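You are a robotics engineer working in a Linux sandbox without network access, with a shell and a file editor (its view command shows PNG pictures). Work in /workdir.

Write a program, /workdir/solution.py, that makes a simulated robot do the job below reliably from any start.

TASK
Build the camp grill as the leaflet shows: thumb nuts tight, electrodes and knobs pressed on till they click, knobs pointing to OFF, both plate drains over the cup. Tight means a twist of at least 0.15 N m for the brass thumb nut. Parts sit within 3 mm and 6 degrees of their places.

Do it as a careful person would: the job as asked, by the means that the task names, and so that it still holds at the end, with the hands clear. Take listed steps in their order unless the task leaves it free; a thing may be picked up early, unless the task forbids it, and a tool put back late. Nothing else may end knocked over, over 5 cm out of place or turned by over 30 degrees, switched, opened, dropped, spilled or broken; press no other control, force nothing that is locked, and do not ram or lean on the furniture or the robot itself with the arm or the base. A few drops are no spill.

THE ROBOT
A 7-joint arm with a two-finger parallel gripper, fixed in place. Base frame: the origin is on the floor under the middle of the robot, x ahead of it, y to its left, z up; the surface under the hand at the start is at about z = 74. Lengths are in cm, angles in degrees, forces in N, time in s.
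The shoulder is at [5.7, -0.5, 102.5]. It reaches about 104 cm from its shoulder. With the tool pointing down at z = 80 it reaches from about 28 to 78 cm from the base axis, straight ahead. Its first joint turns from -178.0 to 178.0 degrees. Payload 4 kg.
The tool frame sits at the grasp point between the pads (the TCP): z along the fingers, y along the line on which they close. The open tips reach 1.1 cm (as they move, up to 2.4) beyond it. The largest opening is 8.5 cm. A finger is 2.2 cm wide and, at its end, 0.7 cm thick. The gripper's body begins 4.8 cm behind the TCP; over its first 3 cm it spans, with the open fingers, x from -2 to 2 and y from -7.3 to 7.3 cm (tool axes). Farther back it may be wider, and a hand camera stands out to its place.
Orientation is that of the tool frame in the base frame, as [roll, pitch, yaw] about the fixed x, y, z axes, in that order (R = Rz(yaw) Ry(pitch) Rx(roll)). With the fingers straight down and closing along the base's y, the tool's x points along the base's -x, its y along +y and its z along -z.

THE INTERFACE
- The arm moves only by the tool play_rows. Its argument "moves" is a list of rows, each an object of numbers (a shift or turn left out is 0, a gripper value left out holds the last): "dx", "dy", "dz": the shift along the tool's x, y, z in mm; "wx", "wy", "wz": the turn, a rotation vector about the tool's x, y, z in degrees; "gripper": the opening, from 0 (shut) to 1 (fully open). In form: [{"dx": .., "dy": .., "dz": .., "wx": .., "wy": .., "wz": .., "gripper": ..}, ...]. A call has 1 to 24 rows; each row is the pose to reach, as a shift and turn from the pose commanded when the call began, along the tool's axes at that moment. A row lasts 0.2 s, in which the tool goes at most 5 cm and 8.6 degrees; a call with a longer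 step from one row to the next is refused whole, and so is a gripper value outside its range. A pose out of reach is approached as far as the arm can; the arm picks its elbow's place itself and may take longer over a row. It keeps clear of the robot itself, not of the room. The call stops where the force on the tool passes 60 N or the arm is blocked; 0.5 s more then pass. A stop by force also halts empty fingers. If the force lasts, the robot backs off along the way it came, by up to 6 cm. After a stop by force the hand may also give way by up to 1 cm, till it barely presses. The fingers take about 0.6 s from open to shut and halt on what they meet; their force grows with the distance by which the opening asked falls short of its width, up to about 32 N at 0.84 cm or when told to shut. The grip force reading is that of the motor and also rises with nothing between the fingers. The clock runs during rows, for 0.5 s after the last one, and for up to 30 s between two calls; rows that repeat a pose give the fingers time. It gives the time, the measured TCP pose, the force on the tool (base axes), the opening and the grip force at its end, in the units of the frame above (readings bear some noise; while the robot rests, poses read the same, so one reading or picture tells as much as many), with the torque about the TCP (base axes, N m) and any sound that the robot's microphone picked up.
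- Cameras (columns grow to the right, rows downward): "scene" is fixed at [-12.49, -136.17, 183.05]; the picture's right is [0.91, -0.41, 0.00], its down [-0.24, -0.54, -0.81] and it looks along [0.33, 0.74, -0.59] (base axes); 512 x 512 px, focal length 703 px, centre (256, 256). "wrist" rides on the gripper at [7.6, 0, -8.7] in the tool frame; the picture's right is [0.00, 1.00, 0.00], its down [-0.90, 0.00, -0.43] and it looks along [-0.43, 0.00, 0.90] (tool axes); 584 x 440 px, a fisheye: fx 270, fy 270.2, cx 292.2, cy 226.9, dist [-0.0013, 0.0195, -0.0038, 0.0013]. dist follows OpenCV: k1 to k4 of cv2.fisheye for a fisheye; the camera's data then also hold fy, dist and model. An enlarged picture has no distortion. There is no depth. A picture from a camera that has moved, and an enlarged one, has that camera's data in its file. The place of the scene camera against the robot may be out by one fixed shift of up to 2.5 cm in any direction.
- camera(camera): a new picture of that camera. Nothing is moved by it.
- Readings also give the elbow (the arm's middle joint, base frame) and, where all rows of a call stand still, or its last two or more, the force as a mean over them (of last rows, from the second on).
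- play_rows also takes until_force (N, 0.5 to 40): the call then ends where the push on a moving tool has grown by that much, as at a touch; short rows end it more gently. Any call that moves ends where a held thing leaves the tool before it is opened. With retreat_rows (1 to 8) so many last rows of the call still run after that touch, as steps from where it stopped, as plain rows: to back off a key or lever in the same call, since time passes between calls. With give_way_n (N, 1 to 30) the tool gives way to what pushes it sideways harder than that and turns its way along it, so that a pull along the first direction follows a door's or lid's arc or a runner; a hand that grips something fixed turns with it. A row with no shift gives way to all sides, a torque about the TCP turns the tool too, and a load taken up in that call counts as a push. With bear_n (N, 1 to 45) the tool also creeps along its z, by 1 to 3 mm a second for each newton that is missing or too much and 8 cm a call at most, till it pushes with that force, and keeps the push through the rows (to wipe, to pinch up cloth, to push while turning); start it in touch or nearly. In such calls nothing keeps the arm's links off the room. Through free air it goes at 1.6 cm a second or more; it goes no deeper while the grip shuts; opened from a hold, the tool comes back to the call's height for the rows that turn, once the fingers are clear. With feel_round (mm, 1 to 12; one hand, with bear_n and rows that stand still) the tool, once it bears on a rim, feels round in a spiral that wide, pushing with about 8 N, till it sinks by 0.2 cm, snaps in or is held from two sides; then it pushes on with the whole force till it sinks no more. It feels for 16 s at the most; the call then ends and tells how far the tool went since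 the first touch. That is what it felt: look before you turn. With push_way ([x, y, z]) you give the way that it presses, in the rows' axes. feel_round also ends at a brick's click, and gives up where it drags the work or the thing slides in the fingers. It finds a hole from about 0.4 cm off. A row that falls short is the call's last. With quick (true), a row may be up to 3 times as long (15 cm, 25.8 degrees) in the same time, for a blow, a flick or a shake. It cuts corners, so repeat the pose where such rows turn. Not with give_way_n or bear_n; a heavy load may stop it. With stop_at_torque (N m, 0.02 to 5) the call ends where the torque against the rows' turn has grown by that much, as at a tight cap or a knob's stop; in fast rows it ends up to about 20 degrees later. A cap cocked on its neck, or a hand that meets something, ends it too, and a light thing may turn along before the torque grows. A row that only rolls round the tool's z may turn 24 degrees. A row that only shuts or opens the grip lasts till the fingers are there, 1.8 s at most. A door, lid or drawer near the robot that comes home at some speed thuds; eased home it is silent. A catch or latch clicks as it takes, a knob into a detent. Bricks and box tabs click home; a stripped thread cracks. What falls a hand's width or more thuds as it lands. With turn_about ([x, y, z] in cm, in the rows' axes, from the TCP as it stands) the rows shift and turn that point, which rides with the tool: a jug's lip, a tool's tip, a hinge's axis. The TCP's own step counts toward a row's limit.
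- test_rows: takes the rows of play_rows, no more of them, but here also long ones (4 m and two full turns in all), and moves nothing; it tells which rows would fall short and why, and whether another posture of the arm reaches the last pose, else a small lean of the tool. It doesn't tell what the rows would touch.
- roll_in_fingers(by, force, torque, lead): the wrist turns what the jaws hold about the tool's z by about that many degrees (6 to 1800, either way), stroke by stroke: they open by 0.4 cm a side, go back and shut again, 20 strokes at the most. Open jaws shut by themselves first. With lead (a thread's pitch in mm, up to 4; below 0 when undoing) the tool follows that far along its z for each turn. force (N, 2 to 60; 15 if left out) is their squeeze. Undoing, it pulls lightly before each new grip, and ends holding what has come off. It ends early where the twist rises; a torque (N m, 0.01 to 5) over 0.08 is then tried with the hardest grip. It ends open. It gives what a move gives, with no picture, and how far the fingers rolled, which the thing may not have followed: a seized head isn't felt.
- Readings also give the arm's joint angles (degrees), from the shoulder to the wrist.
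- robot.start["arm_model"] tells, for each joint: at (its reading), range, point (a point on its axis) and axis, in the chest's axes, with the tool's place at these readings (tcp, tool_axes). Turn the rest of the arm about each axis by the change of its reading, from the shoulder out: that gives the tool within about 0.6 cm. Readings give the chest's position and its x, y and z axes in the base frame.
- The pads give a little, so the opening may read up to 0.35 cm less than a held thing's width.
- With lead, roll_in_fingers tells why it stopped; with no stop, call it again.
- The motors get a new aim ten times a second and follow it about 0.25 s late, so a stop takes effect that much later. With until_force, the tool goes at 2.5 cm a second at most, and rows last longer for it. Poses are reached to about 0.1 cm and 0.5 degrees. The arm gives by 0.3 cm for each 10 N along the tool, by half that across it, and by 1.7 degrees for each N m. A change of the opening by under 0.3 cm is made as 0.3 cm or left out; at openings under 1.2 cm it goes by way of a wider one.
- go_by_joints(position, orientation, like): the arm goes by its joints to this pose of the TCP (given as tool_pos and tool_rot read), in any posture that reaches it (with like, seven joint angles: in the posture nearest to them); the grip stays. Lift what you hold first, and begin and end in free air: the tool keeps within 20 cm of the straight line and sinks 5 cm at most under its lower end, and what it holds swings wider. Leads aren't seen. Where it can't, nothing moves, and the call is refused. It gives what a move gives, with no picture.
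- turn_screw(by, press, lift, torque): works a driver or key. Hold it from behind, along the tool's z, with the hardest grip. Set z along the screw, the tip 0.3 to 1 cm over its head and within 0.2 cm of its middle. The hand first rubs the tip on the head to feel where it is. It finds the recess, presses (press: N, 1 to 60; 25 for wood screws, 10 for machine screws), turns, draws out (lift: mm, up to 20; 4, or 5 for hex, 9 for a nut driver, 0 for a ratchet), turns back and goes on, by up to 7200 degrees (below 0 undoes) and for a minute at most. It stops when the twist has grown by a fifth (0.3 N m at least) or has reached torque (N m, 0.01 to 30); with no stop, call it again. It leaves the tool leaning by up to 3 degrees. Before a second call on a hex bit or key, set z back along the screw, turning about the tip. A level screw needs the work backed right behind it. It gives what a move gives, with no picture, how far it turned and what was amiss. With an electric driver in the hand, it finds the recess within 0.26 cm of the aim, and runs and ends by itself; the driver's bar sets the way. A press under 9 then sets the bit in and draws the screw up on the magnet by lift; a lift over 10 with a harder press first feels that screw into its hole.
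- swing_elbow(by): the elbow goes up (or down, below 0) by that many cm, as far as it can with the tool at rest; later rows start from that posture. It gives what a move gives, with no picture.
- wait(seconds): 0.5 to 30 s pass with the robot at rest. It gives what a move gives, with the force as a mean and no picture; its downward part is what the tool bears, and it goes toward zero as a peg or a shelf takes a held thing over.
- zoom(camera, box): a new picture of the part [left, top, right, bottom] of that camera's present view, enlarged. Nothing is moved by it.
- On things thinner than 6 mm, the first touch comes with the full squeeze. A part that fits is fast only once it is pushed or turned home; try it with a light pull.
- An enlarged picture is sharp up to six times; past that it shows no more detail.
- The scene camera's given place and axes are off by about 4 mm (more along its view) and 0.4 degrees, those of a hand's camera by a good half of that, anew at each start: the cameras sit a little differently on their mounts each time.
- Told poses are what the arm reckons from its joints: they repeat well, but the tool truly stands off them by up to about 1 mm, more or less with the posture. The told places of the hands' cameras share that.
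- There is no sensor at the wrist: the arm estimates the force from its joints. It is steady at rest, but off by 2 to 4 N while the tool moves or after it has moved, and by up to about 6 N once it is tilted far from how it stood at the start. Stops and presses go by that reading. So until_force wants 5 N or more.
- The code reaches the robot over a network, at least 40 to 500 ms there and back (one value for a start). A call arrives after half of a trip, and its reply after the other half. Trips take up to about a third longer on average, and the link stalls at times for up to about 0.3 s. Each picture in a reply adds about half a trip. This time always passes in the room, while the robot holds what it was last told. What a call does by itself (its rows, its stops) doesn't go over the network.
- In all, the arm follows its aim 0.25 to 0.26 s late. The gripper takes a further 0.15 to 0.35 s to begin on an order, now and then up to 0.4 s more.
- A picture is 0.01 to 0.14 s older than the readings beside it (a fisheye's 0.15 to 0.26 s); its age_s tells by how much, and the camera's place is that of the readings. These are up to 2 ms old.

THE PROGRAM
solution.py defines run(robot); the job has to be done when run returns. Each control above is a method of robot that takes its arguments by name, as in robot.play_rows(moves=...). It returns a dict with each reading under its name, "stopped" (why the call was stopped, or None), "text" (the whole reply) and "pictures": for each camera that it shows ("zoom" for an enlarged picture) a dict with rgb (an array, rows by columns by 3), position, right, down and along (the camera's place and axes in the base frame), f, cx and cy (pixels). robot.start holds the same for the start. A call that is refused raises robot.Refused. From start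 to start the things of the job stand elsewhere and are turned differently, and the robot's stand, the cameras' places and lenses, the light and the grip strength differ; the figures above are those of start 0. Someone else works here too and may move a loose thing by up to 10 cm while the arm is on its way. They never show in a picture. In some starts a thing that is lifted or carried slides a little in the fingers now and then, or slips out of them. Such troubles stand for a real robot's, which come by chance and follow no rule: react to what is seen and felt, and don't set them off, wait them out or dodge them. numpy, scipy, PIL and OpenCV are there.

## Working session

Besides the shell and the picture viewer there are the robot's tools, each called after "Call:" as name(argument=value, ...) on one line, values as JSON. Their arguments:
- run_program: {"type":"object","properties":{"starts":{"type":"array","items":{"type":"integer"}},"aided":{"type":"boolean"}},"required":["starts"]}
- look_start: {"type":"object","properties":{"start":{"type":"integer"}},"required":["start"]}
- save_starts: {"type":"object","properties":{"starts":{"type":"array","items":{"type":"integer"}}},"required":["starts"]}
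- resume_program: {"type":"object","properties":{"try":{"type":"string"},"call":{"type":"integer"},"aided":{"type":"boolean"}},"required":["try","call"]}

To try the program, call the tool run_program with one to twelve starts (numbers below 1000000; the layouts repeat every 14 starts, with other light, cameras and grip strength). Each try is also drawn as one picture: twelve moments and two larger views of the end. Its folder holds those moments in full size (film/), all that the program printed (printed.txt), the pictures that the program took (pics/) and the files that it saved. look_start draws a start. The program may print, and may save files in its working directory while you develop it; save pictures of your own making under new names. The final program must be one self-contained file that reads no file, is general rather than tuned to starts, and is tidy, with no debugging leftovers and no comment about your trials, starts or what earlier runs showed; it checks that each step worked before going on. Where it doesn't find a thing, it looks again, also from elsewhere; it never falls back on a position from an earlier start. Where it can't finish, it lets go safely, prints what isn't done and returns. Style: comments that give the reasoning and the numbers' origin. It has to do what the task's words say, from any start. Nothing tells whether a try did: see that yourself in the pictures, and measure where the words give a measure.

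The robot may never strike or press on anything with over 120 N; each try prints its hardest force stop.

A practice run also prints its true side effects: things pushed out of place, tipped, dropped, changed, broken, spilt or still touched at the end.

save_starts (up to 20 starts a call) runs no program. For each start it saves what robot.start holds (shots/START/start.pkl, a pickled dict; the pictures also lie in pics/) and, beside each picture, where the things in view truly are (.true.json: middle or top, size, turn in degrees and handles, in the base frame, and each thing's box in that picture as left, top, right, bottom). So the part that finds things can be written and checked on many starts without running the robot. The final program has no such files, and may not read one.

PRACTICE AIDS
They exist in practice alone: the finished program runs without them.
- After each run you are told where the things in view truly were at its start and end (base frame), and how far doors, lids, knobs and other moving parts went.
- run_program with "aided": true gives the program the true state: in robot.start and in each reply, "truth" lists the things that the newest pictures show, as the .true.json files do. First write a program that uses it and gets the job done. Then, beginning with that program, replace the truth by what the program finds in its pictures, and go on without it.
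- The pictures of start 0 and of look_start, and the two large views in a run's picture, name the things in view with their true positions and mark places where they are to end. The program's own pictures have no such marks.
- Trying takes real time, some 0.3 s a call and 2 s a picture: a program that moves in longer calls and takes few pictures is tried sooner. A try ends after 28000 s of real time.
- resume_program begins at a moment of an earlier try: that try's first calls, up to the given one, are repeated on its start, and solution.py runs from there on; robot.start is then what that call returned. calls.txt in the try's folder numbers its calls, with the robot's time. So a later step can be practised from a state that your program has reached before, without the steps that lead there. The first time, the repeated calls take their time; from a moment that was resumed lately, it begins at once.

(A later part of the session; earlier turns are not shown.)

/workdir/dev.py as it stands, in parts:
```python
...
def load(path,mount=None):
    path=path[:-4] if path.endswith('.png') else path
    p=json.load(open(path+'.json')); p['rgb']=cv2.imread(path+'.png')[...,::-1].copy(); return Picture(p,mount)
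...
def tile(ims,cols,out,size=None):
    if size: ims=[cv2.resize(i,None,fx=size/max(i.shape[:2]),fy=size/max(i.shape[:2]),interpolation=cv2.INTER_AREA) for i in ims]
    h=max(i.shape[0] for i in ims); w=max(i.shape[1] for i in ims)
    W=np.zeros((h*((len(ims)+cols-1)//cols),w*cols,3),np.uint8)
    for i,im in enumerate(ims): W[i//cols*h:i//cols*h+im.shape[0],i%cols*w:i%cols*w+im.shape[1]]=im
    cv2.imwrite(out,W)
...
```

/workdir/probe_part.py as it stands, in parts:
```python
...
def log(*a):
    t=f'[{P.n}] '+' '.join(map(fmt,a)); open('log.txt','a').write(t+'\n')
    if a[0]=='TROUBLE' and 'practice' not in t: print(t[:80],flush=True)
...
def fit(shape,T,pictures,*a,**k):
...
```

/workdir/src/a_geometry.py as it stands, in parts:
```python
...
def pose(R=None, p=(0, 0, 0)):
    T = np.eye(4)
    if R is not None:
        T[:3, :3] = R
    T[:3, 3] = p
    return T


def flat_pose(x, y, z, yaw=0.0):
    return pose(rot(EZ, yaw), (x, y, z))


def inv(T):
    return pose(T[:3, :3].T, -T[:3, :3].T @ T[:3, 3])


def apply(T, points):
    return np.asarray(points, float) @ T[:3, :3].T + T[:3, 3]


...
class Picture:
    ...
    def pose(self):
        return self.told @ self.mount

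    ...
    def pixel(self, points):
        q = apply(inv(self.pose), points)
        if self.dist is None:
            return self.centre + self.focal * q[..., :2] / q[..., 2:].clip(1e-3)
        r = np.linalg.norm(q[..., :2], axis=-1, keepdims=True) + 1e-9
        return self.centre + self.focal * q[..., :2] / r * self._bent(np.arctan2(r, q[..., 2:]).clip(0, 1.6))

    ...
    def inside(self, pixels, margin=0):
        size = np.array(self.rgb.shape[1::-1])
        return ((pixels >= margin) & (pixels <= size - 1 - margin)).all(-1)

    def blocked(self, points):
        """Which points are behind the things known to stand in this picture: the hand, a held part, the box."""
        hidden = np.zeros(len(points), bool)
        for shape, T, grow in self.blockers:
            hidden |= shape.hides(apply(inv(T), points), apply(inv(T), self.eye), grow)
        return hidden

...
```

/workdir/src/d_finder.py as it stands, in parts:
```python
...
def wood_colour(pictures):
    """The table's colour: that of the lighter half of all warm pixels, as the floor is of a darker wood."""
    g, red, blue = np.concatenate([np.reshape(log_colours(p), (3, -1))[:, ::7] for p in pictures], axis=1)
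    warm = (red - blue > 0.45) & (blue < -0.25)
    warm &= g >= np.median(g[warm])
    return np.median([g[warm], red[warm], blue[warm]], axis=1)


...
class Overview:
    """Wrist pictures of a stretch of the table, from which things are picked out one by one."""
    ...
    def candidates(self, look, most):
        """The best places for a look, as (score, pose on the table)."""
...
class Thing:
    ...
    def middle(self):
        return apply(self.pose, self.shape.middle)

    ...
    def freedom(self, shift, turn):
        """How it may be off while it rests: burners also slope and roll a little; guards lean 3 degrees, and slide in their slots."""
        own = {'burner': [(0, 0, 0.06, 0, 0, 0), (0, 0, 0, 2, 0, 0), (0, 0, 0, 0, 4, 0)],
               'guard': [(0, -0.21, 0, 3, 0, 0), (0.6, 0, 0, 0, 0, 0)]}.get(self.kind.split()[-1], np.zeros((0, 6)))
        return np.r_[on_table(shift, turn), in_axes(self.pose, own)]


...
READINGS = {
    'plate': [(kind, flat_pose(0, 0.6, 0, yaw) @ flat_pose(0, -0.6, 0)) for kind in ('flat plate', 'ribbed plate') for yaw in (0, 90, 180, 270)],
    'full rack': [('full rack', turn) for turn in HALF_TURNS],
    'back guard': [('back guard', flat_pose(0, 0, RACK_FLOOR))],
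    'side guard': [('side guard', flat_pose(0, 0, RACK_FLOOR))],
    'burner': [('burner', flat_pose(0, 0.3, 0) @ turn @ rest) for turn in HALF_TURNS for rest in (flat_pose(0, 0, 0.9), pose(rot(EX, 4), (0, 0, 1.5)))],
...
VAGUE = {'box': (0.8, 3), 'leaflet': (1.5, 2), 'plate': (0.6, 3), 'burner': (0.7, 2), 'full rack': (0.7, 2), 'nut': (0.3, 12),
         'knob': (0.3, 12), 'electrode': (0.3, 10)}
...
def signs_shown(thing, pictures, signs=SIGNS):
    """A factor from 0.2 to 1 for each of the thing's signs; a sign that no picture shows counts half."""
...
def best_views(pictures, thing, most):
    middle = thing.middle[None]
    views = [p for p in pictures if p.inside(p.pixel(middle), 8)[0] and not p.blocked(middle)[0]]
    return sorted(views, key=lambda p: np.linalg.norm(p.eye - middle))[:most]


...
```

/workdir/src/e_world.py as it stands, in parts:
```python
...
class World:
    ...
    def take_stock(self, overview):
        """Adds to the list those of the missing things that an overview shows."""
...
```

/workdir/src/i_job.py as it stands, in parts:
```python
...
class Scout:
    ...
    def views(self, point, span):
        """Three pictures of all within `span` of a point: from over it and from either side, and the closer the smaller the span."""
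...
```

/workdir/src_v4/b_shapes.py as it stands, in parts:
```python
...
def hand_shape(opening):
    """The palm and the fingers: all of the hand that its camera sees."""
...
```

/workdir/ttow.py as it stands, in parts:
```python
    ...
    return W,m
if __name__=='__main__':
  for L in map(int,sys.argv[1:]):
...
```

```bash
cd /workdir && cat lg.sh; grep -E "found|mount" runs/036_start44/log.txt | cut -c1-130; grep -E "found elec" runs/036_start4[235678]/log.txt runs/035*/log.txt | cut -c1-130; sed -n 1,315p src/d_finder.py
```

```text
#!/bin/bash
# compact log: lg.sh run [from] [to]
awk -v a=${2:-0} -v b=${3:-99999} '{n=substr($1,2)+0; if(n<a||n>b) next; if($2=="wide"){ if(n==last) next; last=n}; print}' runs/$1/log.txt | grep -v -E "\] (found|stroke|probe|fits|cradle|aim|mount)" | sed -E 's/ t [0-9.]+ z / z /; s/ Tz [-0-9.]+//; s/cpu.*//; s/([0-9]\.[0-9])0([ )])/\1\2/g' | cut -c1-${W:-150}
[27] mount (0.21 0.04 -0.28) (-0.16 -0.08 -0.04) pads (-0.09 -0.12 0.00) 0.83 box (47.77 9.27 73.96) -86.50
[27] found leaflet (73.95 21.34) -89.22 0.48
[27] found ribbed plate (52.55 -20.02) -94.09 0.58
[27] found flat plate (53.51 36.70) -92.78 0.56
[27] found full rack (48.88 54.46) 25.74 0.24
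[27] found tent (36.56 -30.68) 0.91 0.71
[27] found tent (33.72 -17.52) 59.58 0.59
[27] found knob (43.17 -45.45) 10.18 0.40
[27] found knob (56.43 -35.80) -132.60 0.40
[27] found burner (32.33 37.78) 172.02 0.34
[27] found burner (37.38 37.10) 170.86 0.33
[27] found cup (33.75 62.09) 107.81 0.19
[27] found block (46.93 -32.41) 0.04 0.59
[27] found nut (65.97 -38.29) 30.57 0.42
[27] found nut (74.42 -16.48) 26.55 0.38
[27] found electrode (29.39 -32.77) 166.92 0.15
[27] found electrode (77.88 -10.98) 103.70 0.05
[27] found cradle (93.35 2.28) -0.06 0.01
runs/036_start42/log.txt:[27] found electrode (60.10 -10.59) 62.19 0.31
runs/036_start42/log.txt:[27] found electrode (44.81 -15.09) -86.21 0.22
runs/036_start43/log.txt:[29] found electrode (49.14 12.63) -3.73 0.25
runs/036_start43/log.txt:[29] found electrode (119.40 21.00) 128.40 0.08
runs/036_start43/log.txt:[432] found electrode (73.37 28.70) 48.23 0.10
runs/036_start43/log.txt:[432] found electrode (102.08 3.65) 132.13 0.07
runs/036_start45/log.txt:[27] found electrode (70.95 -1.77) -178.04 0.26
runs/036_start45/log.txt:[27] found electrode (24.99 -18.72) -42.78 0.12
runs/036_start46/log.txt:[27] found electrode (56.64 -4.36) -139.19 0.21
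runs/036_start46/log.txt:[27] found electrode (36.14 -5.27) -174.62 0.14
runs/036_start47/log.txt:[29] found electrode (72.47 30.16) -2.40 0.28
runs/036_start47/log.txt:[29] found electrode (63.34 -4.91) -134.52 0.25
runs/035_start38/log.txt:[27] found electrode (33.74 -31.10) -101.18 0.12
runs/035_start38/log.txt:[27] found electrode (72.86 -37.89) -88.57 0.07
runs/035_start39/log.txt:[27] found electrode (67.70 1.31) -124.61 0.29
runs/035_start39/log.txt:[27] found electrode (63.17 -31.74) -131.86 0.09
runs/035_start40/log.txt:[27] found electrode (33.85 -8.51) 65.56 0.27
runs/035_start40/log.txt:[27] found electrode (71.73 -19.52) 177.27 0.15
runs/035_start41/log.txt:[27] found electrode (113.62 32.53) 110.36 0.12
runs/035_start41/log.txt:[27] found electrode (84.54 0.11) 34.23 0.07
runs/035_start41/log.txt:[340] found electrode (75.99 2.41) 114.48 0.12


# ---------------------------------------------------------------- finding things by colour, in views laid flat

def ramp(x, low, high):
    return np.clip((x - low) / (high - low), 0, 1)


def outline_of(picture, solids, T):
    """A mask of the pixels that these solids cover."""
    mask = np.zeros(picture.rgb.shape[:2], np.uint8)
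    for solid in solids:
        ends = solid.corners[:, None], solid.corners[None]
        points = np.concatenate([(ends[0] + (ends[1] - ends[0]) * t).reshape(-1, 3) for t in (0.25, 0.5, 1)]) \
            if len(solid.corners) <= 12 else solid.corners
        cv2.fillConvexPoly(mask, cv2.convexHull(picture.pixel(apply(T, points)).clip(-3000, 3000).astype(np.int32)), 1)
    return mask


def covered_by(picture, shape, T, margin):
    """A mask of the pixels within a margin of a shape, which may reach behind the camera; every third ray is tested."""
    rows, columns = np.indices(picture.rgb.shape[:2])[:, 1::3, 1::3]
    far = picture.eye + 200 * picture.ray(np.c_[columns.ravel(), rows.ravel()])
    mask = shape.hides(apply(inv(T), far), apply(inv(T), picture.eye)).reshape(rows.shape).astype(np.uint8)
    return cv2.dilate(cv2.resize(mask, picture.rgb.shape[1::-1]), np.ones((2 * margin + 1,) * 2)) > 0


def log_colours(picture):
    r, g, b = np.log(picture.rgb.astype(np.float32) + 3).transpose(2, 0, 1)
    return g, r - g, b - g


def wood_colour(pictures):
    """The table's colour: that of the lighter half of all warm pixels, as the floor is of a darker wood."""
    g, red, blue = np.concatenate([np.reshape(log_colours(p), (3, -1))[:, ::7] for p in pictures], axis=1)
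    warm = (red - blue > 0.45) & (blue < -0.25)
    warm &= g >= np.median(g[warm])
    return np.median([g[warm], red[warm], blue[warm]], axis=1)


def colours_of(picture, shown, wood):
    """Each pixel's share in a few colour classes, judged against the table's wood so that light and cast drop out.

    In logarithms against that wood, anything grey has 0.4 more blue and 0.2 less red than green,
    the box's paint 0.45 less red, brass 0.2 to 0.6 less blue, and the black plates 1.1 less of all.
    """
    g, red, blue = (a - float(b) for a, b in zip(log_colours(picture), wood))
    weight = (shown & (abs(red) < 0.08) & (abs(blue) < 0.1)) * np.exp(5 * g).clip(0, 1.5)
    near = [cv2.blur(cv2.blur(x, (81, 81)), (81, 81)) for x in (weight * g, weight)]
    light = g - near[0] / (near[1] + 0.02)
    detail = g - cv2.blur(g, (11, 11))
    neutral, brass, dim = ramp(blue, 0.13, 0.28), ramp(-blue, 0.07, 0.22) * ramp(-red, -0.3, -0.2), ramp(-light, 0.4, 0.75)
    green = ramp(-red, 0.28, 0.38) * ramp(-blue, -0.5, -0.4)
    return {'wood': (1 - neutral) * (1 - brass) * (1 - dim) * ramp(-red, -0.16, -0.08), 'brass': brass, 'green': green,
            'neutral': neutral * (1 - green), 'grey': neutral * (1 - green) * (1 - dim), 'dark': dim * ramp(blue, 0.05, 0.2) * (1 - green),
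            'white': neutral * ramp(light, -0.1, 0.12), 'red': ramp(red, 0.12, 0.35),
            'hole': ramp(-detail, 0.15, 0.5), 'shade': cv2.dilate(ramp(-cv2.blur(detail, (2, 2)), 0.04, 0.15), np.ones((3, 3))) * (1 - neutral),
            'shine': ramp(detail, 0.05, 0.3) * ramp(blue, 0.05, 0.2), 'brightness': g}


def coloured(pictures, wood):
    for picture in pictures:
        picture.colours = colours_of(picture, True, wood)
    return pictures


def patch(x0, x1, y0, y1, count=4):
    return np.array([(x, y) for x in np.linspace(x0, x1, count) for y in np.linspace(y0, y1, count)])


def frame(x, y0, y1):
    return np.array([p for p in patch(-x, x, y0, y1, 7) if abs(p[0]) == x or p[1] in (y0, y1)])


def ring(r, y=0.0):
    return circle(0, y, 0, r, 12)[:, :2]


def flanks(x, y0, y1):
    return np.array([(s * x, y) for s in (-1, 1) for y in np.linspace(y0, y1, 8)])


def rails(half, *ys):
    return np.array([(x, y) for x in np.linspace(-half, half, 12) for y in ys])


# How each thing looks from above: the height at which to lay the views flat, the step of the search (cm, degrees),
# and regions of its own frame with the colour that they show (~ for "anything but"). The first one holds the origin.
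LOOKS = {
    'box': (5.0, 1.0, 6, [('neutral', patch(-13, 13, -4, 10)), ('green', patch(-14, -4, -11.5, -7)), ('green', patch(4, 14, -11.5, -7))]),
    'leaflet': (0.3, 0.5, 3, [('grey', rails(20, 0.5)), ('grey', patch(-19, 19, 1, 9, 7)), ('~neutral', rails(20, -0.9))]),
    'plate': (2.0, 0.75, 6, [('dark', patch(-6.9, 6.9, -7.6, 8.8, 7)), ('~dark', frame(8.9, -9.6, 10.8))]),
    'tent': (1.4, 0.5, 10, [('neutral', patch(-2, 2, -4.3, 4.3)), ('dark', patch(-2, 2, -4.3, 4.3)), ('~neutral', frame(3.2, -5.7, 5.7))]),
    'knob': (2.7, 0.25, 10, [('neutral', patch(-1, 1, -1, 0.1)), ('red', patch(-0.1, 0.1, 0.55, 0.9, 2)), ('dark', patch(-0.2, 0.2, -1.3, 0, 3)),
                             ('grey', flanks(1.15, -0.5, 0.5))]),
    'burner': (1.7, 0.25, 4, [('neutral', patch(-0.3, 0.3, -5.5, 6.6, 9)), ('~neutral', flanks(1.8, -6, 6.5)), ('~neutral', patch(0, 0, 8, 8.5, 2))]),
    'cup': (3.5, 0.25, 10, [('neutral', patch(-2.4, 2.4, -1.5, 1.5)), ('~neutral', frame(3.6, -2.7, 2.7)), ('shine', frame(2.66, -1.76, 1.76))]),
    'full rack': (8.55, 0.25, 2, [('shine', rails(4.3, 0)), ('shine', rails(4.3, RACK_PITCH)), ('shine', rails(7.2, -RACK_PITCH)),
                               ('~shine', rails(4.3, -4.4, -2.6, -0.9, 0.9, 2.6, 4.4)), ('~shine', flanks(7, 0, 0))]),
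    'back guard': (8.55, 0.25, 2, [('shine', rails(7.2, 0)), ('~shine', rails(7.2, -0.9, 0.9))]),
    'side guard': (8.55, 0.25, 3, [('shine', rails(4.3, 0)), ('~shine', rails(4.3, -0.9, 0.9)), ('~shine', flanks(7, -0.1, 0.1))]),
    'block': (1.8, 0.25, 5, [('wood', patch(-1.2, 1.2, -1.2, 1.2)), ('hole', ring(0.12) + (BLOCK_HOLE_X, 0)), ('hole', ring(0.12) - (BLOCK_HOLE_X, 0)),
                             ('wood', frame(3.5, -1.3, 1.3))]),
    'cradle': (0.8, 0.5, 6, [('wood', patch(-4.4, 4.4, -5.4, 5.4, 6)), ('~shade', patch(-3, 3, -1.2, 1.2)), ('shade', frame(5.1, -6.1, 6.1)),
                             ('shade', rails(4.2, -3.5, -2.5)), ('shade', rails(4.2, 2.5, 3.5))]),
    'nut': (1.7, 0.25, 360, [('brass', ring(0.7)), ('~brass', ring(2.2)), ('~neutral', ring(0.8))]),
    'electrode': (0.9, 0.25, 15, [('white', patch(-0.3, 0.3, 0.25, 1.5)), ('~neutral', flanks(1.3, -1, 2)), ('neutral', patch(0, 0, -0.8, -0.2, 3)),
                                  ('~white', ring(2.6, 0.5))]),
}
CELL = 0.25


class Overview:
    """Wrist pictures of a stretch of the table, from which things are picked out one by one."""

    def __init__(self, pictures, low, high, level, wood):
        self.pictures, self.low, self.level = pictures, np.array(low[:2], float), level
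        self.size = np.ceil(np.subtract(high[:2], low[:2])).astype(int)
        self.shown = []
        for picture in pictures:
            rows, columns = np.indices(picture.rgb.shape[:2])
            # A fisheye picture is black beyond about 64 degrees from its axis.
            shown = np.hypot(columns - picture.centre[0], rows - picture.centre[1]) < (9 if picture.dist is None else 1.08) * picture.focal[0]
            for shape, T, _ in picture.blockers:
                shown &= ~covered_by(picture, shape, T, 3)
            self.shown.append(shown)
            picture.colours = colours_of(picture, shown, wood)
        self.area = np.ones(self.size * round(1 / CELL), bool)

    def remove(self, thing):
        """Blanks a thing that is accounted for, so that no other is found in its place."""
        for picture, shown in zip(self.pictures, self.shown):
            picture.blockers.append((thing.shape, thing.pose, 0))
            covered = cv2.findNonZero(outline_of(picture, thing.shape.solids, thing.pose))
            if covered is not None:
                shown &= cv2.dilate(cv2.fillConvexPoly(np.zeros(shown.shape, np.uint8), cv2.convexHull(covered), 1), np.ones((5, 5))) == 0

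    def flat(self, names, height):
        """Maps (x by y) of these colours at a height over the table; near and steep views count most."""
        x, y = np.meshgrid(*(a + 0.5 + np.arange(n) for a, n in zip(self.low, self.size)), indexing='ij')
        points = np.stack([x, y, np.full(x.shape, self.level + height)], -1)
        maps, total = {name: 0 for name in names}, 1e-4
        for picture, shown in zip(self.pictures, self.shown):
            pixels, weight = (cv2.resize(a.astype(np.float32), self.area.shape[::-1]) for a in
                              (picture.pixel(points), (40 / np.linalg.norm(points - picture.eye, axis=-1)) ** 8))
            weight = weight * picture.inside(pixels, 2) * (sample(shown.astype(np.uint8), pixels) > 0)
            total = total + weight
            maps = {name: maps[name] + weight * sample(picture.colours[name], pixels) for name in names}
        return {name: (maps[name] / total * self.area).astype(np.float32) for name in names}

    def even_wood(self, share, step):
        maps = self.flat(['wood', 'brightness'], 0)
        steps = cv2.morphologyEx(cv2.blur(maps['brightness'], (3, 3)), cv2.MORPH_GRADIENT, np.ones((5, 5)))
        return ((maps['wood'] > share) & (steps < step)).astype(np.uint8)

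    def table(self, middle):
        """The corners of the rectangle round the stretches of wood about a point; any that make it deeper than 80 cm are floor."""
        _, labels, stats, _ = cv2.connectedComponentsWithStats(cv2.morphologyEx(self.even_wood(0.6, 0.15), cv2.MORPH_OPEN, np.ones((9, 9))))
        large = 1 + np.flatnonzero(stats[1:, cv2.CC_STAT_AREA] > 300 / CELL ** 2)
        points = np.zeros((0, 2), np.float32)
        for more in sorted((np.float32(self.low + CELL * (np.argwhere(labels == i) + 0.5)) for i in large),
                           key=lambda more: np.linalg.norm(more - middle[:2], axis=1).min()):
            if not len(points) or (np.sort(cv2.minAreaRect(np.r_[points, more])[1]) < (80, 140)).all():
                points = np.r_[points, more]
        return cv2.boxPoints(cv2.minAreaRect(points)).astype(float)

    def keep_to(self, corners):
        cells = np.rint((corners - self.low) / CELL)[:, ::-1].astype(np.int32)
        self.area = cv2.fillConvexPoly(np.zeros(self.area.shape, np.uint8), cells, 1) > 0

    def bare_places(self):
        """Points 2 cm apart that are surely on the table, and for each whether it is plain wood for 3 cm round."""
        plain = cv2.erode(self.even_wood(0.7, 0.11), np.ones((25, 25)))
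        inside = cv2.fillConvexPoly(0 * plain, cv2.convexHull(cv2.findNonZero(plain)), 1)[::8, ::8] > 0
        return lifted(self.low + 8 * CELL * np.argwhere(inside), self.level), plain[::8, ::8][inside] > 0

    def candidates(self, look, most):
        """The best places for a look, as (score, pose on the table)."""
        height, step, turn, regions = LOOKS[look]
        maps = self.flat({name.lstrip('~') for name, _ in regions}, height)
        stride = round(step / CELL)
        seeds = cv2.blur(maps[regions[0][0]], (5, 5))[::stride, ::stride]
        if look == 'block':
            seeds = seeds * cv2.dilate(maps['hole'], np.ones((19, 19)))
        places = np.argwhere(seeds > 0.25 * seeds.max() + 0.01) * stride
        if not len(places):
            return []
        yaws = np.arange(0, 360, turn)
        scores = np.ones((len(places), len(yaws)), np.float32)
        for name, points in regions:
            offsets = np.array([points @ rot(EZ, yaw)[:2, :2].T for yaw in yaws]) / CELL
            live = np.nonzero(scores > 0.3 * scores.max())
            mean = np.concatenate([sample(maps[name.lstrip('~')], (places[i, None] + offsets[j])[..., ::-1]).mean(1) for i, j in
                                   zip(*(np.array_split(k, 1 + len(k) // 30000) for k in live))])
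            kept = scores[live] * (1 - mean if name[0] == '~' else mean)
            scores[:] = 0
            scores[live] = kept
            if not kept.any():
                return []
        best, found = scores.max(1), []
        while len(found) < most and best.max() > 0:
            i = best.argmax()
            found.append((float(best[i]), flat_pose(*(self.low + CELL * (places[i] + 0.5)), self.level, yaws[scores[i].argmax()])))
            apart = (places - places[i]) * CELL @ found[-1][1][:2, :2]
            best[(np.abs(apart) < np.abs(regions[0][1]).max(0) + 1.8).all(1)] = 0
        return found


# ---------------------------------------------------------------- from a likely place to a thing with a pose

class Thing:
    def __init__(self, kind, T):
        self.kind, self.shape, self.pose = kind, SHAPES[kind], T
        self.placed = False
        self.fallen = False  # it may lie any way
        self.mishaps = 0
        self.parts = [self]

    @property
    def middle(self):
        return apply(self.pose, self.shape.middle)

    @property
    def corners(self):
        return apply(self.pose, self.shape.corners)

    def freedom(self, shift, turn):
        """How it may be off while it rests: burners also slope and roll a little; guards lean 3 degrees, and slide in their slots."""
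        own = {'burner': [(0, 0, 0.06, 0, 0, 0), (0, 0, 0, 2, 0, 0), (0, 0, 0, 0, 4, 0)],
               'guard': [(0, -0.21, 0, 3, 0, 0), (0.6, 0, 0, 0, 0, 0)]}.get(self.kind.split()[-1], np.zeros((0, 6)))
        return np.r_[on_table(shift, turn), in_axes(self.pose, own)]


def in_axes(T, twists):
    return (np.reshape(twists, (-1, 2, 3)) @ T[:3, :3].T).reshape(-1, 6)


LYING = pose(rot(EX, -90), (0, 0, 0.65))  # an electrode on its side, pin along y
HALF_TURNS = [flat_pose(0, 0, 0, yaw) for yaw in (0, 180)]
IN_RACK = [('rack', np.eye(4))] + [(kind, flat_pose(0, i * RACK_PITCH, RACK_FLOOR))
                                   for i, kind in ((-1, 'back guard'), (0, 'side guard'), (1, 'side guard'))]

# What a look may turn out to be: kinds with their poses in the look's frame.
READINGS = {
    'plate': [(kind, flat_pose(0, 0.6, 0, yaw) @ flat_pose(0, -0.6, 0)) for kind in ('flat plate', 'ribbed plate') for yaw in (0, 90, 180, 270)],
    'full rack': [('full rack', turn) for turn in HALF_TURNS],
    'back guard': [('back guard', flat_pose(0, 0, RACK_FLOOR))],
    'side guard': [('side guard', flat_pose(0, 0, RACK_FLOOR))],
    'burner': [('burner', flat_pose(0, 0.3, 0) @ turn @ rest) for turn in HALF_TURNS for rest in (flat_pose(0, 0, 0.9), pose(rot(EX, 4), (0, 0, 1.5)))],
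    'nut': [('nut', flat_pose(0, 0, 0, yaw)) for yaw in (0, 30)],
    'electrode': [('electrode', flat_pose(0, 0.9, 0) @ turn @ flat_pose(0, -0.9, 0) @ LYING) for turn in HALF_TURNS],
}
# How far a look's place and turn may be off (cm, degrees): long things slide along their look.
VAGUE = {'box': (0.8, 3), 'leaflet': (1.5, 2), 'plate': (0.6, 3), 'burner': (0.7, 2), 'full rack': (0.7, 2), 'nut': (0.3, 12),
         'knob': (0.3, 12), 'electrode': (0.3, 10)}
OUTLINE = {'plate': lambda p: (np.abs(p[:, 2] - 1.3) > 0.25) | (np.abs(p[:, 0]) > 6.2) | (p[:, 1] < -7)}  # all but the faint ribs


def lifted(points, z):
    return np.c_[points, np.full(len(points), z)]


# Small spots that tell a thing's front from its back, and the plates apart: drain lip, brass ring, pointer, shank.
SIGNS = {
    'flat plate': [('dark', lifted(patch(5.3, 6.7, -9.2, -8.7), 1.12))],
    'ribbed plate': [('dark', lifted(patch(-6.7, -5.3, -9.2, -8.7), 1.12))],
    'burner': [('~neutral', lifted(patch(-0.2, 0.2, -6.8, -6.45), 0.92)), ('neutral', lifted(flanks(0.7, 4.4, 6.4), 0.22))],
    'knob': [('red', lifted(patch(-0.08, 0.08, 0.55, 0.95), 2.77))],
    'electrode': [('neutral', lifted(patch(-0.1, 0.1, -0.34, -0.34), -0.6)), ('neutral', lifted(patch(-0.1, 0.1, -0.34, -0.34), -0.9)),
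                  ('~neutral', lifted(flanks(0.35, -0.1, -0.1), 2.5))],
}


def signs_shown(thing, pictures, signs=SIGNS):
    """A factor from 0.2 to 1 for each of the thing's signs; a sign that no picture shows counts half."""
    factor = 1.0
    for name, spots in signs.get(thing.kind, ()):
        seen, points = [0.5], apply(thing.pose, spots)
        for picture in pictures:
            pixels = picture.pixel(points)
            free = picture.inside(pixels) & ~picture.blocked(points) & ~thing.shape.hides(spots, apply(inv(thing.pose), picture.eye))
            seen += list(sample(picture.colours[name.lstrip('~')], pixels[None])[0][free])
        factor *= 0.2 + 0.8 * (1 - np.mean(seen) if name[0] == '~' else np.mean(seen))
    if 'plate' in thing.kind:
        # The ribs are faint: from afar a fifth of their edges show, against a thirtieth by chance on the flat plate.
        ribs = ramp(support([Edges(SHAPES['ribbed plate'], thing.pose, p, 0, 900, lambda q: ~OUTLINE['plate'](q)) for p in pictures[:3]]), 0.04, 0.13)
        factor *= 0.3 + 0.7 * (ribs if thing.kind == 'ribbed plate' else 1 - ribs)
    return factor


def best_views(pictures, thing, most):
    middle = thing.middle[None]
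    views = [p for p in pictures if p.inside(p.pixel(middle), 8)[0] and not p.blocked(middle)[0]]
    return sorted(views, key=lambda p: np.linalg.norm(p.eye - middle))[:most]


def recognise(overview, look, count):
    """The best `count` things with this look, by their colours and by how their edges fit, each with its score."""
    found = []
    for colour, T in overview.candidates(look, count + 2):
        if len(found) >= count and colour < 0.5 * found[count - 1][2]:
            break
        tried = []
        for kind, rest in READINGS.get(look, [(look, np.eye(4))]):
            thing = Thing(kind, T @ rest)
            views = best_views(overview.pictures, thing, 4)
            thing.pose, shown = fit(thing.shape, thing.pose, views[:3], thing.freedom(*VAGUE.get(look, (0.4, 5))), keep=OUTLINE.get(look))
            tried.append((shown * signs_shown(thing, views), thing))
        shown, thing = max(tried, key=lambda x: x[0])
        found.append((shown * np.sqrt(colour), thing, colour))
    chosen = []
    for score, thing, _ in sorted(found, key=lambda x: -x[0]):
        if all(np.linalg.norm((thing.middle - other.middle)[:2]) > 1.5 for _, other in chosen):
            chosen.append((score, thing))
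    return chosen[:count]
```

```bash
cd /workdir && awk '{n=substr($1,2)+0; if(n>=195&&n<=297) print}' runs/036_start44/log.txt | grep -v -E "stroke|probe|truth" | cut -c1-140 | head -60; ls runs/036_start44/pics | head -30; cat tfind.py; sed -n 1,60p dev.py
```

```text
[235] tight 2205.80
[243] wide electrode (48.00 9.29) 0.18 (38.78 1.93 78.47)
[243] wide electrode (48.00 9.29) 0.17 (37.31 20.96 78.66)
[243] wide electrode (48.00 9.29) 0.13 (37.39 20.75 78.50)
[243] wide electrode (48.00 9.29) 0.13 (37.52 20.76 78.87)
[243] wide electrode (48.00 9.29) 0.12 (38.77 1.93 78.43)
[243] wide electrode (48.00 9.29) 0.12 (38.22 1.71 78.81)
[243] wide electrode (48.00 9.29) 0.12 (38.63 1.92 78.65)
[243] wide electrode (48.00 9.29) 0.09 (40.45 18.10 79.00)
[243] wide electrode (48.00 9.29) 0.09 (38.86 1.95 78.48)
[243] wide electrode (48.00 9.29) 0.09 (38.86 1.95 78.48)
[243] wide electrode (48.00 9.29) -0.04 (50.95 16.78 78.43)
[249] examine electrode 0.02 (38.51 2.50 77.87) (-0.27 0.58 -0.60) tilt 6.07
[249] no luck the electrode is not where it was
[255] examine electrode 0.04 (37.33 20.55 78.54) (0.02 -0.40 -0.12) tilt 163.88
[255] no luck the electrode is not where it was
[255] no luck there is no clear way
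[261] wide electrode (56.00 20.00) 0.10 (48.25 12.14 75.64)
[261] wide electrode (56.00 20.00) 0.09 (48.27 12.15 75.66)
[261] wide electrode (56.00 20.00) 0.09 (48.27 12.15 75.66)
[261] wide electrode (56.00 20.00) 0.09 (48.25 12.14 75.70)
[261] wide electrode (56.00 20.00) 0.08 (48.34 12.13 75.51)
[261] wide electrode (56.00 20.00) 0.02 (48.02 12.13 74.82)
[261] wide electrode (56.00 20.00) 0.00 (47.08 16.98 75.21)
[261] wide electrode (56.00 20.00) -0.01 (44.68 16.63 76.61)
[261] wide electrode (56.00 20.00) -0.01 (44.21 17.17 76.94)
[261] wide electrode (56.00 20.00) -0.03 (44.04 19.85 76.00)
[261] wide electrode (56.00 20.00) -0.13 (44.93 17.46 78.67)
[267] wide electrode (40.00 20.00) 0.20 (26.43 18.85 74.20)
[267] wide electrode (40.00 20.00) 0.19 (26.44 18.85 74.21)
[267] wide electrode (40.00 20.00) 0.15 (26.82 16.40 74.18)
[267] wide electrode (40.00 20.00) 0.14 (26.75 18.31 74.06)
[267] wide electrode (40.00 20.00) 0.13 (26.68 14.95 73.85)
[267] wide electrode (40.00 20.00) 0.12 (26.69 14.66 73.87)
[267] wide electrode (40.00 20.00) 0.07 (26.74 27.17 73.97)
[267] wide electrode (40.00 20.00) 0.04 (27.16 26.43 74.29)
[267] wide electrode (40.00 20.00) 0.04 (26.31 18.74 74.24)
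[267] wide electrode (40.00 20.00) 0.04 (26.31 18.74 74.24)
[267] wide electrode (40.00 20.00) 0.03 (26.88 29.64 74.32)
[273] examine electrode -0.05 (26.33 18.49 74.21) (-0.10 -0.36 0.02) tilt 122.91
[273] no luck the electrode is not where it was
[279] examine electrode -0.01 (26.27 18.14 74.06) (-0.55 1.74 -0.12) tilt 83.82
[279] no luck the electrode is not where it was
[285] wide electrode (50.00 -4.00) 0.19 (38.87 -3.08 78.58)
[285] wide electrode (50.00 -4.00) 0.17 (38.90 -3.05 78.52)
[285] wide electrode (50.00 -4.00) 0.17 (38.90 -3.05 78.52)
[285] wide electrode (50.00 -4.00) 0.17 (38.80 -3.07 78.57)
[285] wide electrode (50.00 -4.00) 0.14 (38.64 -3.02 78.38)
[285] wide electrode (50.00 -4.00) 0.12 (38.60 -2.74 78.20)
[285] wide electrode (50.00 -4.00) 0.11 (38.68 2.62 78.84)
[285] wide electrode (50.00 -4.00) 0.10 (41.54 0.20 78.58)
[285] wide electrode (50.00 -4.00) 0.02 (45.06 2.98 75.74)
[285] wide electrode (50.00 -4.00) 0.01 (44.99 3.20 75.35)
[285] wide electrode (50.00 -4.00) -0.04 (45.51 4.99 77.09)
[291] examine electrode 0.11 (39.00 -2.92 77.72) (0.13 0.16 -0.86) tilt 163.02
[291] no luck the electrode is not where it was
[297] wide electrode (36.00 2.00) 0.20 (41.47 -0.21 78.72)
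[297] wide electrode (36.00 2.00) 0.20 (41.46 -0.16 78.68)
[297] wide electrode (36.00 2.00) 0.16 (41.74 -0.96 78.14)
[297] wide electrode (36.00 2.00) 0.15 (38.47 2.29 78.64)
000_scene.json
000_scene.png
000_wrist.json
000_wrist.png
004_wrist.json
004_wrist.png
006_wrist.json
006_wrist.png
008_wrist.json
008_wrist.png
011_wrist.json
011_wrist.png
013_wrist.json
013_wrist.png
015_wrist.json
015_wrist.png
018_wrist.json
018_wrist.png
020_wrist.json
020_wrist.png
023_zoom.json
023_zoom.png
026_zoom.json
026_zoom.png
029_zoom.json
029_zoom.png
032_zoom.json
032_zoom.png
034_zoom.json
034_zoom.png
from dev import *
import time,dev
SC=[]
dev.log=lambda *a:SC.append(f'{a[1][:3]} {a[4]:.2f}' if a[0]=='found' else 'CR '+str([(x[0].round(0).tolist(),round(x[1],2)) for x in a[1]]))
N={'box':'green fire box','flat plate':'flat','ribbed plate':'ribbed','tent':'tent','knob':'knob','burner':'burner','cup':'cup','side guard':'side wind','back guard':'back wind','nut':'nut','electrode':'electrode'}
PER={'tent':180,'cup':180,'side guard':180,'back guard':180,'nut':60}
for L in map(int,sys.argv[1:]):
    pics,start=survey(L); t0=time.time(); cal=pickle.load(open('cal14.pkl','rb'))[L]; SC.clear()
    for p in pics: p.mount=cal[1]
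    wood=wood_colour(pics); O=Overview(pics,(-40,-100),(120,110),cal[0][2,3],wood)
    s=recognise(O,'box',1)[0][0]
    W=World(Thing('box',cal[0]),wood,O); W.take_stock(O); print(L,f'box {s:.2f}',*SC,end=' ')
    for th in W.things:
        tr=[t for t in start['truth'] if N.get(th.kind,'zz') in t['name']]
        if not tr: continue
        k=th.kind
        t=min(tr,key=lambda t:np.linalg.norm(th.pose[:2,3]-t['centre'][:2])); d=np.linalg.norm(th.pose[:2,3]-t['centre'][:2])
        y=heading(th.pose[:3,2 if k=='electrode' else 0]); dy=wrap(y+180*(k=='electrode')-t['yaw'],PER.get(th.kind,360))
        if (d>.7 or abs(dy)>12) and not (k=='knob' and d>3): print(f'[{th.kind} {d:.1f} {dy:.0f}]',end='')
    print([k for k in KIT if W.lacks(k)],round(time.time()-t0,1))
    e=W.edge; c=W.table; print("   edge %.2f yaw %.2f"%((e[:2,3]-(5.7,0))@e[:2,1],heading(e[:3,1])),np.sort(np.linalg.norm(c[[1,3]]-c[0],axis=1)).round(1))
    for t in W.things: t.shape=None
    pickle.dump(W,open(f'W{L}.pkl','wb'))
import json, sys, os, glob, pickle
sys.path.insert(0,'/workdir/src')
for _f in sorted(glob.glob('/workdir/src/[a-y]_*.py')): exec(compile(open(_f).read(),_f,'exec'))
np.set_printoptions(precision=3,suppress=True,linewidth=170)
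def load(path,mount=None):
    path=path[:-4] if path.endswith('.png') else path
    p=json.load(open(path+'.json')); p['rgb']=cv2.imread(path+'.png')[...,::-1].copy(); return Picture(p,mount)
def zooms(run,mount=None): return {int(f.split('/')[-1].split('_')[0]):load(f,mount) for f in sorted(glob.glob(f'/workdir/runs/{run}/pics/*zoom.png'))}
def overlay(pic,items,k=1,gamma=1.0,keep=None):
    im=(255*(pic.rgb/255.)**gamma).astype(np.uint8)[...,::-1].copy()
    if k!=1: im=cv2.resize(im,None,fx=k,fy=k,interpolation=cv2.INTER_CUBIC)
    for shape,T in items:
        e=Edges(shape,T,pic,0,5000,keep)
        for (u,v),s in zip(e.pixels,e.support()):
            cv2.circle(im,(int(((u+.5)*k-.5)*16),int(((v+.5)*k-.5)*16)),12,(0,255,0) if s>.4 else (255,0,255),-1,cv2.LINE_AA,4)
    return im
def tile(ims,cols,out,size=None):
    if size: ims=[cv2.resize(i,None,fx=size/max(i.shape[:2]),fy=size/max(i.shape[:2]),interpolation=cv2.INTER_AREA) for i in ims]
    h=max(i.shape[0] for i in ims); w=max(i.shape[1] for i in ims)
    W=np.zeros((h*((len(ims)+cols-1)//cols),w*cols,3),np.uint8)
    for i,im in enumerate(ims): W[i//cols*h:i//cols*h+im.shape[0],i%cols*w:i%cols*w+im.shape[1]]=im
    cv2.imwrite(out,W)
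def fit_params(build,params,T,pics,free,freedom,cal=None,rounds=6,reach=0.35,sig=0.2,verbose=True,pic_slack=0.0):
    """params dict; free names; freedom rows for the pose; cal: sigma vector(6) for the mount or None"""
    params=dict(params); freedom=np.asarray(freedom,float).reshape(-1,6); mount=pics[0].mount.copy()
    n=len(free); m=len(freedom); c=0 if cal is None else 6
    spread=np.r_[np.full(n,sig),np.ones(m),cal if c else []]; so_far=np.zeros(len(spread))
    for it in range(rounds):
        S=build(params); D=[(build({**params,k:params[k]+0.01},S.counts).points-S.points)/0.01 for k in free]
        pivot=apply(T,S.middle)
        found=[Edges(S,T,p,reach,1500) for p in pics]; found=[e for e in found if len(e.index)]
        Js=[]
        for e in found:
            J=[np.array([((d[e.index]@T[:3,:3].T)*e.pull).sum(1) for d in D]).reshape(n,len(e.index)).T, e.motion(pivot)@freedom.T]
            if c:
                C=e.picture.pose; M=-e.motion(C[:3,3]); J.append(np.c_[M[:,:3]@C[:3,:3],M[:,3:]@C[:3,:3]])
            Js.append(np.concatenate(J,1))
        w=max(1.3,reach*found[0].scale*0.6*0.6**it)
        step,cov=settle(found,Js,spread,0*spread,so_far*0.3,(w,w,w*.8,w*.8,max(1.2,w*.7)))
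        so_far+=step
        for k,s in zip(free,step): params[k]+=s
        T=moved(T,step[n:n+m]@freedom,pivot)
        if c:
            mount=mount@moved(np.eye(4),step[-6:],np.zeros(3))
            for p in pics: p.mount=mount
        if verbose: print(it,round(w,1),round(support(found),3),end=' | ')
    sd=np.sqrt(np.diag(cov))
    if verbose:
        print(); print(', '.join(f'{k}={params[k]:.3f}({s:.3f})' for k,s in zip(free,sd)))
        print('pose',T[:3,3],heading(T[:3,0]),rotvec(T),'mount',mount[:3,3],rotvec(mount))
    return params,T,mount
def rec(L):
    f=glob.glob(f'/workdir/runs/0[01][09]_start{L+14}/rec.pkl')[0]
    R,start=pickle.load(open(f,'rb')); return R,start
def survey(L):
    R,start=rec(L); pics=[]
    for r in R:
        if r[0]=='survey':
            p=Picture(r[1]); p.blockers=[(hand_shape(8.5),r[2],.15)]; pics.append(p)
    return pics,start
```

```bash
cd /workdir && cat > tsurv.py <<'E'
from dev import *
import re,dev
def survey_of(run):
    fs=sorted(glob.glob(f'/workdir/runs/{run}/pics/*.png')); log=open(f'/workdir/runs/{run}/log.txt').readline()
    v=[float(x) for x in re.findall(r'-?\d+\.\d+',log)]
    mount=pose(Rotation.from_rotvec(v[3:6],degrees=True).as_matrix(),v[:3]); box=flat_pose(*v[10:13],v[13])
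    pics=[]; cam=None
    for f in fs[2:]:
        p=load(f,mount)
        if 'zoom' in f and len(pics)>=8 and not glob.glob(f'/workdir/runs/{run}/zs'): break
        pics.append(p)
    first=load(f'/workdir/runs/{run}/pics/000_wrist.png')
    camera=pose(np.array([[0,1,0],[-.9,0,-.43],[-.43,0,.9]]).T,(7.6,0,-8.7))
    for p in pics: p.blockers=[(hand_shape(8.5),p.told@inv(camera),.08)]
    return pics,box
if __name__=='__main__':
    ims=[]
    for run,pts in (('036_start44',[(77.7,-11.1),(29.4,-33.1)]),('036_start43',[(73.1,28.8),(119.4,21),(102.1,3.65)]),('035_start41',[(75.5,2.2),(113.6,32.5),(84.5,.1)]),('035_start38',[(72.9,-37.9)])):
        pics,box=survey_of(run)
        for q in pts:
            q=np.array([[*q,74.6]]); vs=sorted([p for p in pics if p.inside(p.pixel(q),20)[0] and not p.blocked(q)[0]],key=lambda p:np.linalg.norm(p.eye-q))[:3]
            row=[]
            for p in vs:
                u,v=p.pixel(q)[0].astype(int); im=cv2.resize(p.rgb[v-20:v+20,u-20:u+20,::-1],(160,160),interpolation=cv2.INTER_CUBIC)
                cv2.putText(im,f'{run[-2:]} {np.linalg.norm(p.eye-q):.0f}',(2,14),0,.5,(0,0,255),1); row.append(im)
            ims+=row+[np.zeros((160,160,3),np.uint8)]*(3-len(row))
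    tile(ims,9,'pics/el.png')
E
PYTHONPATH=.:$PYTHONPATH python3 tsurv.py
```

```text
Traceback (most recent call last):
  File "/workdir/tsurv.py", line 19, in <module>
    pics,box=survey_of(run)
             ~~~~~~~~~^^^^^
  File "/workdir/tsurv.py", line 6, in survey_of
    mount=pose(Rotation.from_rotvec(v[3:6],degrees=True).as_matrix(),v[:3]); box=flat_pose(*v[10:13],v[13])
                                                                                                     ~^^^^
IndexError: list index out of range
```

View /workdir/pics/el.png

```text
The path /workdir/pics/el.png does not exist. Please provide a valid path.
```

```bash
cd /workdir && head -1 runs/036_start44/log.txt; sed -i 's/box=flat_pose(\*v\[10:13\],v\[13\])/box=flat_pose(*v[-4:])/; s/log=open(\(.*\)).readline()/log=[l for l in open(\1) if "mount" in l][0]/' tsurv.py; PYTHONPATH=.:$PYTHONPATH python3 tsurv.py
```

```text
[27] mount (0.21 0.04 -0.28) (-0.16 -0.08 -0.04) pads (-0.09 -0.12 0.00) 0.83 box (47.77 9.27 73.96) -86.50
```

View /workdir/pics/el.png

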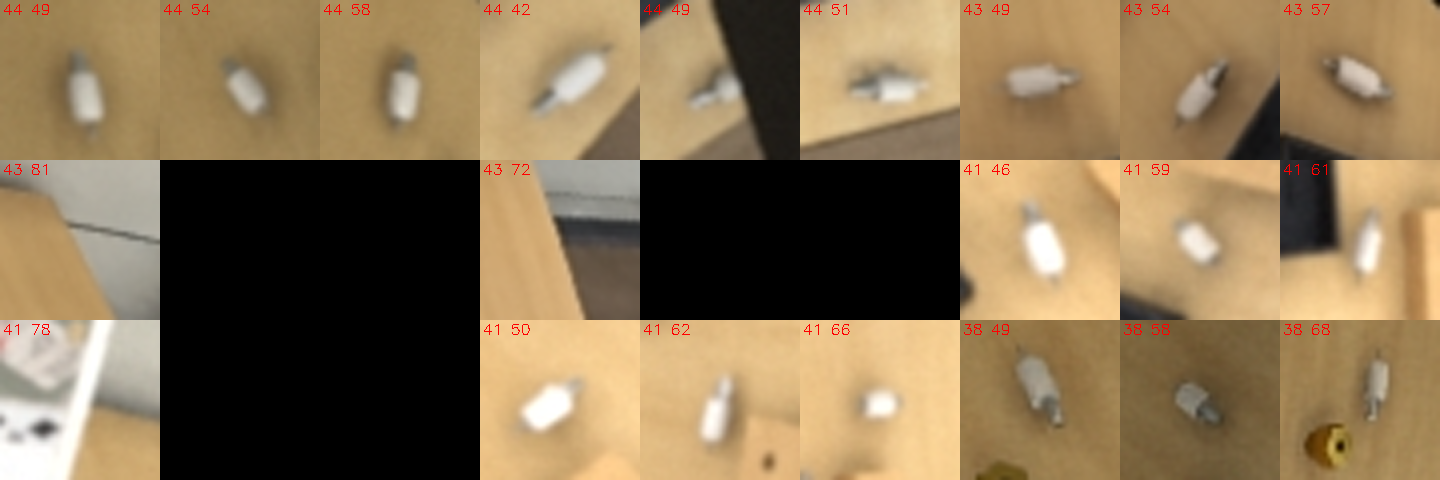

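```bash
cd /workdir && cat > tsurv2.py <<'E'
from tsurv import *
runs=[r.split('/')[-1] for r in sorted(glob.glob('runs/03[56]_start*'))+sorted(glob.glob('runs/02[567]_start*'))] if len(sys.argv)<2 else sys.argv[1:]
_rec=dev.recognise; KEEP={}
def rec2(O,look,count):
    if look in ('electrode',):
        out=[]
        for colour,T in O.candidates(look,5):
            tried=[]
            for kind,rest in READINGS[look]:
                th=Thing(kind,T@rest); views=best_views(O.pictures,th,4)
                th.pose,shown=fit(th.shape,th.pose,views[:3],th.freedom(*VAGUE[look]))
                tried.append((shown*signs_shown(th,views),shown,signs_shown(th,views),th))
            s,shown,signs,th=max(tried,key=lambda x:x[0])
            d=min([np.linalg.norm(th.middle[:2]-t) for t in TR])
            out.append(f"{'*' if d<1.2 else ' '}c{colour:.2f} e{shown:.2f} s{signs:.2f} r{np.linalg.norm(th.middle[:2]-(6,0)):.0f}")
        print(run[-2:],' | '.join(out),flush=True)
    return _rec(O,look,count)
dev.recognise=rec2; dev.log=lambda *a:None
for run in runs:
    try: pics,box=survey_of(run)
    except Exception as e: print(run,e); continue
    L=int(run.split('start')[1])%14; R,start=rec(L)
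    TR=[np.array(t['centre'][:2]) for t in start['truth'] if 'spark' in t['name']]
    W0=pickle.load(open(f'W{L}.pkl','rb')); TR+=[apply(t.pose,(0,0,.75))[:2] for t in W0.things if t.kind=='electrode']
    wood=wood_colour(pics); O=Overview(pics,(-40,-100),(120,110),box[2,3],wood)
    W=World(Thing('box',box),wood,O); W.take_stock(O)
E
PYTHONPATH=.:$PYTHONPATH python3 tsurv2.py
```

```text
38 *c0.94 e0.33 s0.39 r42 | *c0.69 e0.24 s0.36 r77 |  c0.35 e0.12 s0.54 r111 |  c0.30 e0.20 s0.36 r103 |  c0.27 e0.11 s0.39 r82
39 *c0.81 e0.40 s0.79 r62 | *c0.77 e0.28 s0.39 r66
40 *c0.93 e0.31 s0.90 r28 | *c0.90 e0.31 s0.51 r69
41 *c0.84 e0.26 s0.31 r78 | *c0.81 e0.27 s0.22 r69 |  c0.53 e0.31 s0.57 r111 |  c0.34 e0.10 s0.56 r113
42 *c0.91 e0.35 s0.94 r54 | *c0.85 e0.33 s0.72 r42 |  c0.51 e0.14 s0.52 r103 |  c0.28 e0.16 s0.39 r79 |  c0.23 e0.17 s0.77 r81
43 *c0.91 e0.35 s0.70 r45 |  c0.75 e0.18 s0.50 r115 | *c0.69 e0.30 s0.23 r73 |  c0.60 e0.11 s0.46 r82 |  c0.42 e0.03 s0.22 r86
44 *c0.87 e0.22 s0.70 r41 | *c0.78 e0.30 s0.21 r72
45 *c0.95 e0.37 s0.72 r65 | *c0.89 e0.27 s0.78 r27 |  c0.37 e0.15 s0.37 r93
46 *c0.90 e0.27 s0.39 r31 | *c0.74 e0.34 s0.59 r51 |  c0.35 e0.18 s0.39 r78 |  c0.26 e0.15 s0.30 r76
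47 *c0.93 e0.33 s0.87 r73 | *c0.92 e0.36 s0.73 r58 |  c0.72 e0.17 s0.52 r114 |  c0.27 e0.05 s0.80 r117
025_start29 [Errno 2] No such file or directory: '/workdir/runs/025_start29/log.txt'
31 *c0.96 e0.36 s0.88 r65 | *c0.95 e0.21 s0.45 r27
32 *c0.95 e0.33 s0.86 r31 | *c0.88 e0.35 s0.87 r51 |  c0.39 e0.17 s0.56 r78 |  c0.31 e0.14 s0.28 r76 |  c0.30 e0.10 s0.38 r96
33 *c0.85 e0.39 s0.78 r58 | *c0.80 e0.34 s0.70 r73 |  c0.35 e0.05 s0.38 r117
34 *c0.94 e0.34 s0.30 r68 | *c0.90 e0.39 s0.76 r56 |  c0.31 e0.00 s0.22 r114
35 *c0.90 e0.25 s0.44 r63 | *c0.71 e0.21 s0.21 r73
36 *c0.77 e0.28 s0.52 r62 | *c0.68 e0.26 s0.71 r74 |  c0.41 e0.13 s0.55 r111 |  c0.31 e0.09 s0.22 r114
37 *c0.93 e0.40 s0.56 r28 | *c0.83 e0.33 s0.70 r69 |  c0.70 e0.09 s0.32 r118 |  c0.39 e0.11 s0.59 r115
```

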